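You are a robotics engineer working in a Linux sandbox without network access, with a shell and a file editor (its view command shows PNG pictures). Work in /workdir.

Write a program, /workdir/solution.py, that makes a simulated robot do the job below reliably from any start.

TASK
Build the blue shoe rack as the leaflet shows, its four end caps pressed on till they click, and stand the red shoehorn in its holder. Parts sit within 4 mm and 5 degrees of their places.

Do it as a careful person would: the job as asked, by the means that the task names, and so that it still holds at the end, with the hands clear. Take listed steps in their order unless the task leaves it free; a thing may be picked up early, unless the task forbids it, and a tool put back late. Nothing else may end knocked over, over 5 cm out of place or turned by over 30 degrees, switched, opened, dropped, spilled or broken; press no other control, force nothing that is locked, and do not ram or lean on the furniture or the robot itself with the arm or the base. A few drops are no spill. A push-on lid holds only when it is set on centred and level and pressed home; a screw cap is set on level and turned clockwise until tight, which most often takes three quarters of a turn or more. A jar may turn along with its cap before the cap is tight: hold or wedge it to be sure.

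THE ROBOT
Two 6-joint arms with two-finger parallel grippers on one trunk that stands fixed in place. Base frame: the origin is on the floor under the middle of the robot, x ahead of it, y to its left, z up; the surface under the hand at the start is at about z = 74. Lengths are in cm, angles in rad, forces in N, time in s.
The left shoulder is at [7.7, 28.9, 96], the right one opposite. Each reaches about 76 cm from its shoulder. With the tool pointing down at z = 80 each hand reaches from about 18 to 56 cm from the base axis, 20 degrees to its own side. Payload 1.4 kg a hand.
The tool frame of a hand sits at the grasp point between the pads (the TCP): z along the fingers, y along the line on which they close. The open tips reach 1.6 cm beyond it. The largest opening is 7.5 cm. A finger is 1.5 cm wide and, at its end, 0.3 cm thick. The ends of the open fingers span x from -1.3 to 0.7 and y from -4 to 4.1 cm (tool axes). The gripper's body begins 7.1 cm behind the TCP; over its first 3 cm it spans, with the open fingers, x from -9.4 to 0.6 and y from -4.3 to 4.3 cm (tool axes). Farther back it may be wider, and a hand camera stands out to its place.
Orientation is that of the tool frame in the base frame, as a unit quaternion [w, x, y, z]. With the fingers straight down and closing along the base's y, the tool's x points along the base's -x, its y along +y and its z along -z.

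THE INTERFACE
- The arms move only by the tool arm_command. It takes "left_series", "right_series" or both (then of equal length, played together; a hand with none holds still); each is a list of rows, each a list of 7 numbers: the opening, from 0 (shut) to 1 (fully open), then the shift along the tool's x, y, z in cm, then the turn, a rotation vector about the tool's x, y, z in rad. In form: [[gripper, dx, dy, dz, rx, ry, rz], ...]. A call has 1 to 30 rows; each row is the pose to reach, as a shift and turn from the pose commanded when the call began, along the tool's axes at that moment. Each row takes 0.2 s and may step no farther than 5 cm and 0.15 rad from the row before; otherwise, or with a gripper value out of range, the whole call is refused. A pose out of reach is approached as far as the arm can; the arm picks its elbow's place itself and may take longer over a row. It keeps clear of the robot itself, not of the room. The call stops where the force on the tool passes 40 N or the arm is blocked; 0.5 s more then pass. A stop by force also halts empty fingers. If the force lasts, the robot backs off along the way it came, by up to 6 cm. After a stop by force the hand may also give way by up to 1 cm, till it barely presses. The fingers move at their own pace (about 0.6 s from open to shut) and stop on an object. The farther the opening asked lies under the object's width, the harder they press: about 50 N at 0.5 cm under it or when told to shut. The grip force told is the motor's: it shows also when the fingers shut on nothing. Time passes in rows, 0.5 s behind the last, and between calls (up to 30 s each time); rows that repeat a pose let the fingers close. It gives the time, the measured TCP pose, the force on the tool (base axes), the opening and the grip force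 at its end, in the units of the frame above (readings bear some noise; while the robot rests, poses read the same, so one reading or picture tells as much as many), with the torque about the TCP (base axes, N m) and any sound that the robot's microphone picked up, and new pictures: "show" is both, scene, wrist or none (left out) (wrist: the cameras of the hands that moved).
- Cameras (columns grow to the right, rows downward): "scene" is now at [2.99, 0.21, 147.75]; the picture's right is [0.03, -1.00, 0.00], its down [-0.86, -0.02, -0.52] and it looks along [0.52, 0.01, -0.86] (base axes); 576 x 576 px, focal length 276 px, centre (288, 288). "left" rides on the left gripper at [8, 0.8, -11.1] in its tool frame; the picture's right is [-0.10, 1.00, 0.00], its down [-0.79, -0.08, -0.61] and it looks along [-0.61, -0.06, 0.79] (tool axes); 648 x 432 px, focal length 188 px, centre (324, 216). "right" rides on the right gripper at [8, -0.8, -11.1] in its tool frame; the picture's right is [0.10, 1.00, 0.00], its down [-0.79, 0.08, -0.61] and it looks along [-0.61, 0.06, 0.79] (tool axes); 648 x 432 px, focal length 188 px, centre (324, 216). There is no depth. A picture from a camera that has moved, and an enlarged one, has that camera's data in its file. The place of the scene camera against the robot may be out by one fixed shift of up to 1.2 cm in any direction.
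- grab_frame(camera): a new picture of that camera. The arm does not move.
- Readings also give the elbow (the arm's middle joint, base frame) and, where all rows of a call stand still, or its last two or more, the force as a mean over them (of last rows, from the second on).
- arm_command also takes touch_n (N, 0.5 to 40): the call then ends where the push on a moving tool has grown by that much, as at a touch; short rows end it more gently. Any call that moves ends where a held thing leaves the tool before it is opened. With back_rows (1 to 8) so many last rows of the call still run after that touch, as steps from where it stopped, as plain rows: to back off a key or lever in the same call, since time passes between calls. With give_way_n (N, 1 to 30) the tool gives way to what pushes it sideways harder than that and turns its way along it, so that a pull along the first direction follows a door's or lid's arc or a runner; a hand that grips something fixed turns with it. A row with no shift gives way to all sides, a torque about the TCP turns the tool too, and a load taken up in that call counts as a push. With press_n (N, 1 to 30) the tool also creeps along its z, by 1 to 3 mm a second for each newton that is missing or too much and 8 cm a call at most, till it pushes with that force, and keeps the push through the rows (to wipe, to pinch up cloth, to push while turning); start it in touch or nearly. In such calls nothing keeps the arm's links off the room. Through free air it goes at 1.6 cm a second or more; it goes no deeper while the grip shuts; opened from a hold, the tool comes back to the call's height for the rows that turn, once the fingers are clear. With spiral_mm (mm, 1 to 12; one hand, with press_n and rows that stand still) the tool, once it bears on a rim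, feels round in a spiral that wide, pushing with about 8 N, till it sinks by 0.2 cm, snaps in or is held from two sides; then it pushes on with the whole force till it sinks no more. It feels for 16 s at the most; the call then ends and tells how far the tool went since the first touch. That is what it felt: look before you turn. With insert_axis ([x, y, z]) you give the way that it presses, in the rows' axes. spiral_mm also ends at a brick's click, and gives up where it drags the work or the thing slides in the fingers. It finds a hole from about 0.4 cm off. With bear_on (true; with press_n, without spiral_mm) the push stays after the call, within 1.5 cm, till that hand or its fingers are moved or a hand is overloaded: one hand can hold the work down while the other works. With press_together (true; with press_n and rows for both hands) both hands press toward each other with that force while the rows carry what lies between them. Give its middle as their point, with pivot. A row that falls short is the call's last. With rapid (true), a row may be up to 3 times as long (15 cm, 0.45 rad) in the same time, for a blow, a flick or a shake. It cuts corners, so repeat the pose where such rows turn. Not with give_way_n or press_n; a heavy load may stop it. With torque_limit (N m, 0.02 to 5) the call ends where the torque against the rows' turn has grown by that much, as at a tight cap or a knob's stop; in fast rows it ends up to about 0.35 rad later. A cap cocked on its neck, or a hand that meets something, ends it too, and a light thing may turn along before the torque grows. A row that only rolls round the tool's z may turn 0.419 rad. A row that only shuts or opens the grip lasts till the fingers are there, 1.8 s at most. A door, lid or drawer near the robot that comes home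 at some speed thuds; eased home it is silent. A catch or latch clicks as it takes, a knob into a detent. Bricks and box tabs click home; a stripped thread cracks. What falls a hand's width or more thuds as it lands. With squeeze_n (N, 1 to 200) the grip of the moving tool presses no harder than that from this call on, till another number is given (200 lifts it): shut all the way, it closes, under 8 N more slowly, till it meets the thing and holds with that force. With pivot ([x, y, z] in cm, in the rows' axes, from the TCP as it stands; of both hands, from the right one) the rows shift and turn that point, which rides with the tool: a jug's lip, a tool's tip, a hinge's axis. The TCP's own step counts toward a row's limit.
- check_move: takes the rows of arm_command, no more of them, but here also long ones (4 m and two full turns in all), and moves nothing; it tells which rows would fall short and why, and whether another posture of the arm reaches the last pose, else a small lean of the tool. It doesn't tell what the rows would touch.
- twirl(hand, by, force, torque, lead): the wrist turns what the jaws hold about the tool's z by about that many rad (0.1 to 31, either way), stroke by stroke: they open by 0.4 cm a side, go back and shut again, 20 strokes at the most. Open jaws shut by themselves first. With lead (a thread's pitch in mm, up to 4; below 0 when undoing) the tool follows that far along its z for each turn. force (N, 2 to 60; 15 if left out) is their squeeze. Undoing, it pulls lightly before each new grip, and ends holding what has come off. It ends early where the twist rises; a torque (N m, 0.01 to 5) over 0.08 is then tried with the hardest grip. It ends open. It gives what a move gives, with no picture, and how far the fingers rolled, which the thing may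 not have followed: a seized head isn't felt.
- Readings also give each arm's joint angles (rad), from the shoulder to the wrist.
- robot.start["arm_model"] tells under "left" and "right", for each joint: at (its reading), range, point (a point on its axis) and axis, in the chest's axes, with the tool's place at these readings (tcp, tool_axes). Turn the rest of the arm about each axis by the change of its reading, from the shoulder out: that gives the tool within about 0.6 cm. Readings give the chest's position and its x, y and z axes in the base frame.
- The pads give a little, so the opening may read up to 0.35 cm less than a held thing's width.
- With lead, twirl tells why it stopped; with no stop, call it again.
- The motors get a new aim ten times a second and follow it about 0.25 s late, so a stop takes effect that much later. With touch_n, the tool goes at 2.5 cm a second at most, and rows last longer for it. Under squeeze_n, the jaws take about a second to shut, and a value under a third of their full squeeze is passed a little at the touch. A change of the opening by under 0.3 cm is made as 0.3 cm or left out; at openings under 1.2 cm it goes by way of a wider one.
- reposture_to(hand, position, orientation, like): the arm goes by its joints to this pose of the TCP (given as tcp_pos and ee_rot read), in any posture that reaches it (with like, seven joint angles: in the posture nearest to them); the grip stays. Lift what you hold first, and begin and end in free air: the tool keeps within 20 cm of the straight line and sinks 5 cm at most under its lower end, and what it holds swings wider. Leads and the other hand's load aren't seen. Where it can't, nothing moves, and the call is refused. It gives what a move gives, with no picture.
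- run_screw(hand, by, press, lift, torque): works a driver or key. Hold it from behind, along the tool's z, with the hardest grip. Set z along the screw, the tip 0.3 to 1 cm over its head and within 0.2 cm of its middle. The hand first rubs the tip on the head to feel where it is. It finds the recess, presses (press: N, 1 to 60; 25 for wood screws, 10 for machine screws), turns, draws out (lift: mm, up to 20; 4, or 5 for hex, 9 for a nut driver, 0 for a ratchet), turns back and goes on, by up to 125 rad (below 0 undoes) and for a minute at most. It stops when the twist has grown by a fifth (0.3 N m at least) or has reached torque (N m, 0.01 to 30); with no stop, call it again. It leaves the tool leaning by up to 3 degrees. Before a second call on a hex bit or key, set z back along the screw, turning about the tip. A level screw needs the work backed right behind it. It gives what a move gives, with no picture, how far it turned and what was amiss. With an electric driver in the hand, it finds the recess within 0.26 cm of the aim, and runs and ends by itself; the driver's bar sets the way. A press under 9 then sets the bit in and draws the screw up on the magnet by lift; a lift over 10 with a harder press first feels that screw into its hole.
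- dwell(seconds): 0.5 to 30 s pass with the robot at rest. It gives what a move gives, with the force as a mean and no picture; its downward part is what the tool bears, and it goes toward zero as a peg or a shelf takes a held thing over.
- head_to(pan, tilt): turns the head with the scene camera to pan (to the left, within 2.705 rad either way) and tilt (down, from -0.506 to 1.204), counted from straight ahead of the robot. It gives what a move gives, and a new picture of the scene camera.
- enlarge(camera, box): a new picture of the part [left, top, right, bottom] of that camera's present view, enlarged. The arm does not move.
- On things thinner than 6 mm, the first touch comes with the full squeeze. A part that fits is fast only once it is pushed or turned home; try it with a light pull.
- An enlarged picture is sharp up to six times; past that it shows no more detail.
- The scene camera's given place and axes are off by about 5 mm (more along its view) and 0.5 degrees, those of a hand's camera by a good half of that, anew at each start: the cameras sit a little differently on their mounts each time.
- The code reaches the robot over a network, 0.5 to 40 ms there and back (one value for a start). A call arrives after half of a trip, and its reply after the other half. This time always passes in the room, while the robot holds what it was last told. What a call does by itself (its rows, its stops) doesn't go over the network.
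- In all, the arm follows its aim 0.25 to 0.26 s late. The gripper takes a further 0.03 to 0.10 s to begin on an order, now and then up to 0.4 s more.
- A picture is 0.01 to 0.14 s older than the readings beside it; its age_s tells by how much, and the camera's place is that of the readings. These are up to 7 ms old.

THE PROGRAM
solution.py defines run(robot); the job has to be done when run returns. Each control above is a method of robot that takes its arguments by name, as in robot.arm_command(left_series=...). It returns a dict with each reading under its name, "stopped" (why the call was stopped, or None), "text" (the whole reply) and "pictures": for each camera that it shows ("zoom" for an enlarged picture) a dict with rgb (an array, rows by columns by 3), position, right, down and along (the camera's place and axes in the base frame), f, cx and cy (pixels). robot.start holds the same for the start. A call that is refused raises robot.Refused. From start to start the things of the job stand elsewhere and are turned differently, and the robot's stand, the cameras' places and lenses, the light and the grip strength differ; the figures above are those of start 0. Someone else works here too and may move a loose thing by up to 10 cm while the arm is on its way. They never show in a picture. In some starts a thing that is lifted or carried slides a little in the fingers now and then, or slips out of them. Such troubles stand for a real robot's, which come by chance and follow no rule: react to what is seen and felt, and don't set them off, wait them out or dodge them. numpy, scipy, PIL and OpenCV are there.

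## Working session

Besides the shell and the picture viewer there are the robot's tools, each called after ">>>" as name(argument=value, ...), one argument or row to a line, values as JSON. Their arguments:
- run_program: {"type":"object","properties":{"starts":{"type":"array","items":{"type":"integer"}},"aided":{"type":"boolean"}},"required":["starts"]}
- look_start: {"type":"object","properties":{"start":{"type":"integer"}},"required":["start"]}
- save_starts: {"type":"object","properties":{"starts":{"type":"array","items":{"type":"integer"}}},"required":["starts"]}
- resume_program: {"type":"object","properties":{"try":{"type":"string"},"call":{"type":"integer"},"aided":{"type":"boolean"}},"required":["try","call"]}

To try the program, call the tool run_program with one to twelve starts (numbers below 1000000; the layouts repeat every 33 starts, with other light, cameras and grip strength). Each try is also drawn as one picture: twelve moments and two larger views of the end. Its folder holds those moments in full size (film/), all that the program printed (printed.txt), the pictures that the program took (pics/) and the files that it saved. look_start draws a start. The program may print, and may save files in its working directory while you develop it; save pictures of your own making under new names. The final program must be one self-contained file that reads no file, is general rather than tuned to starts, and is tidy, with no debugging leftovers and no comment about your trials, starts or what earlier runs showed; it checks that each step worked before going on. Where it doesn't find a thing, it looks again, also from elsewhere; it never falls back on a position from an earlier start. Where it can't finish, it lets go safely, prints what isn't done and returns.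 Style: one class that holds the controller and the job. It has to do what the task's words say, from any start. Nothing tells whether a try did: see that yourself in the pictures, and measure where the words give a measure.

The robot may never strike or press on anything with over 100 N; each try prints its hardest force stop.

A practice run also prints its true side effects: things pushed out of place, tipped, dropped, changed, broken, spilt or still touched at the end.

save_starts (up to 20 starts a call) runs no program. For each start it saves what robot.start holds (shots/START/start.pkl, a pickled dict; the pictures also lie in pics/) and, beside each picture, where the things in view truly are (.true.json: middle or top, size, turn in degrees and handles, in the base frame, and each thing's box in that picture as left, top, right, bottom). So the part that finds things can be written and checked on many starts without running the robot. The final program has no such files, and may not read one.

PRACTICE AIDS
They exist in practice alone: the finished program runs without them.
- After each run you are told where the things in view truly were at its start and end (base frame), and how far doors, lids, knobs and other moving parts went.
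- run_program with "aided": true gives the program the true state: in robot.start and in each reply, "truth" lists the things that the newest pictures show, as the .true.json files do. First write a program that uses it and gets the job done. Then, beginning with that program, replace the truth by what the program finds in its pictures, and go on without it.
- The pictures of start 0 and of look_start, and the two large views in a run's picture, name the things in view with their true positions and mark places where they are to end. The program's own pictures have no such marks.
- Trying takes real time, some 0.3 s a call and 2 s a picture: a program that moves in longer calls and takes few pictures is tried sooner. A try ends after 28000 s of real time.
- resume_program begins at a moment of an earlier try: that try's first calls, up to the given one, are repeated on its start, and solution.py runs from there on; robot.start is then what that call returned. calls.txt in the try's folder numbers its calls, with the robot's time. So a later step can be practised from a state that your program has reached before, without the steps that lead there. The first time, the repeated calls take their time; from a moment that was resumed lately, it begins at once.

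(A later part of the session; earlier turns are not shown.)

View /workdir/pics/end_c.png

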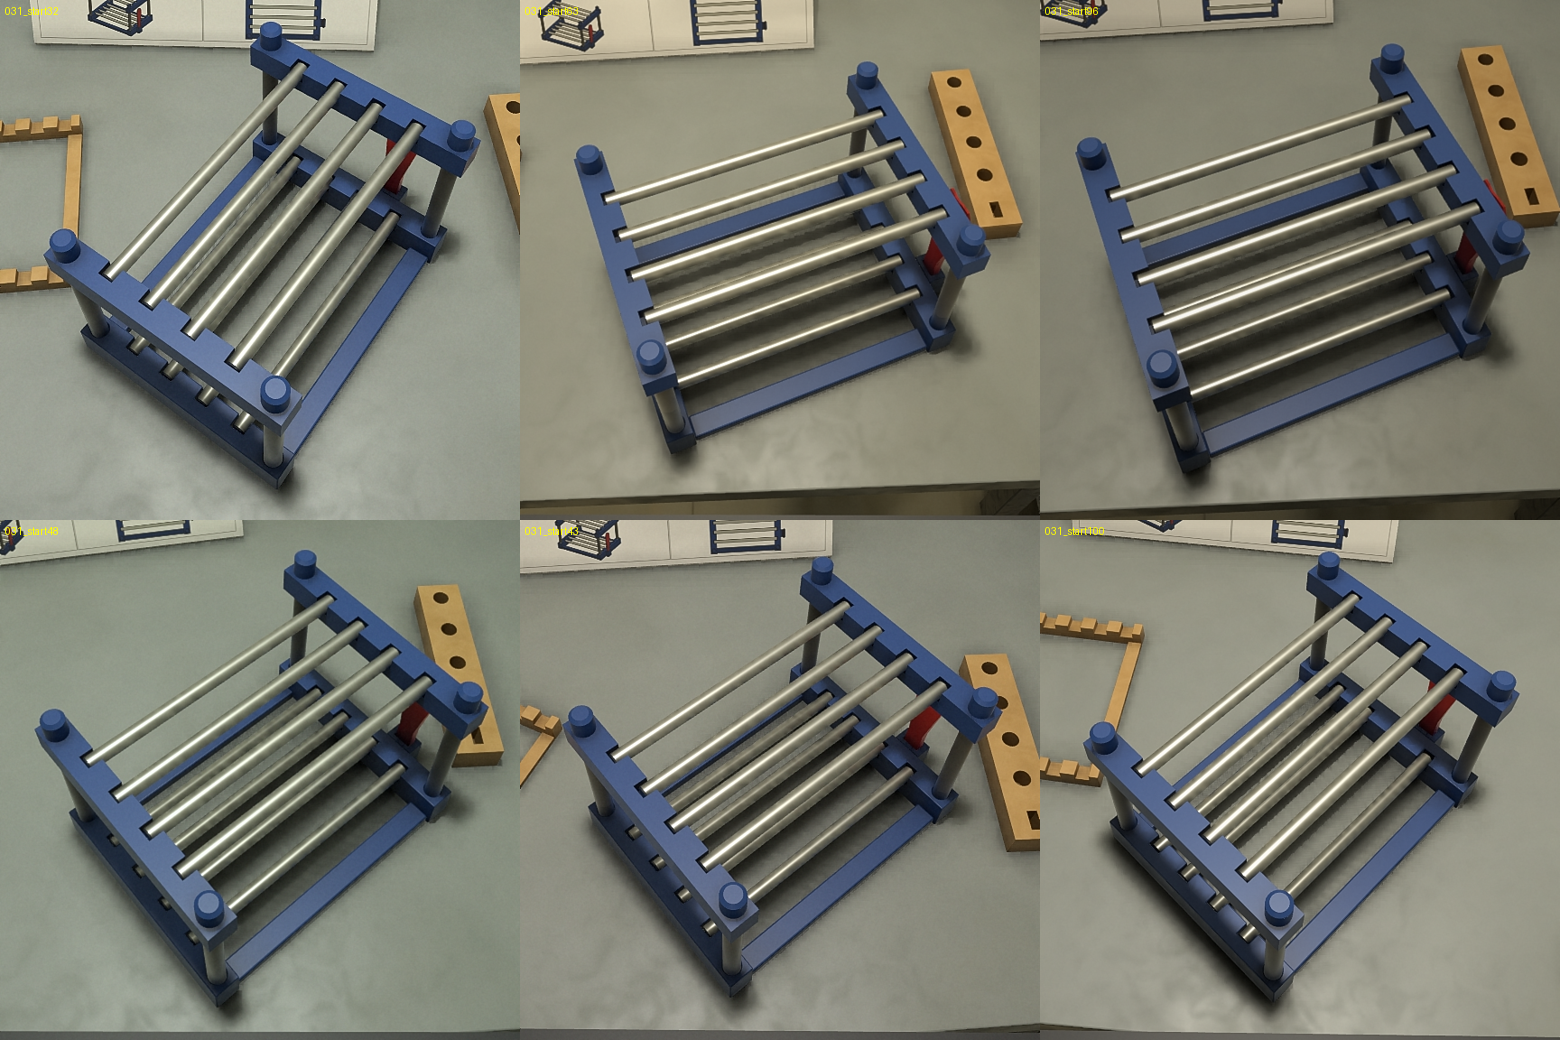

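View /workdir/pics/end_d.png

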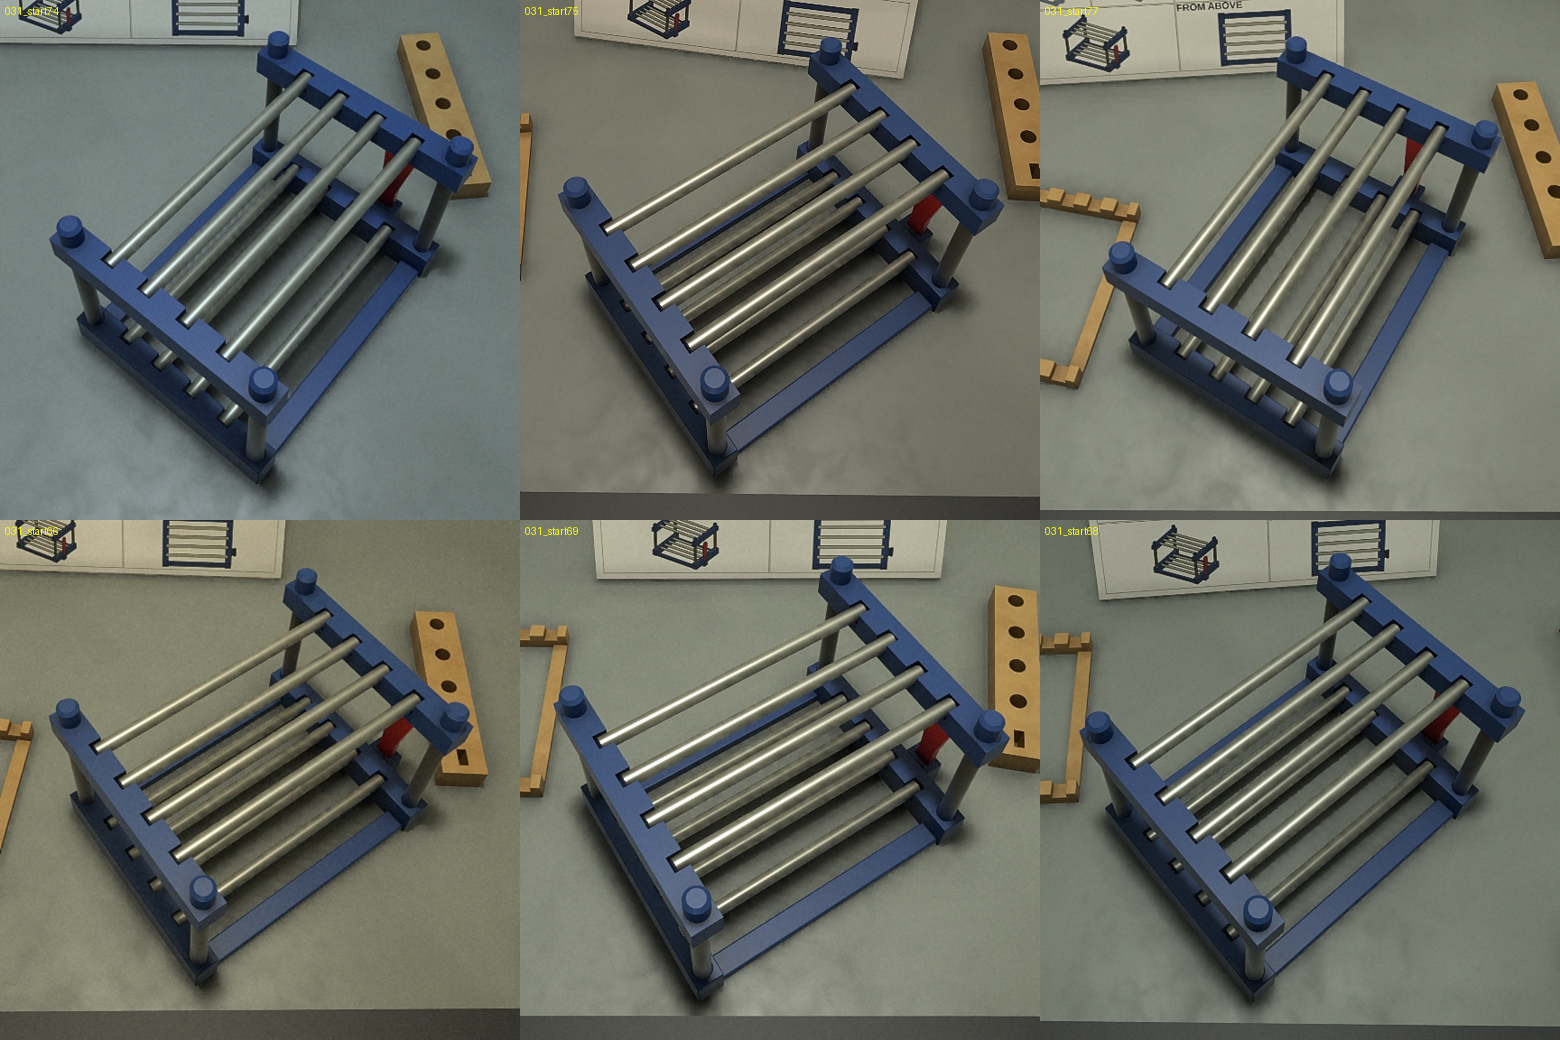

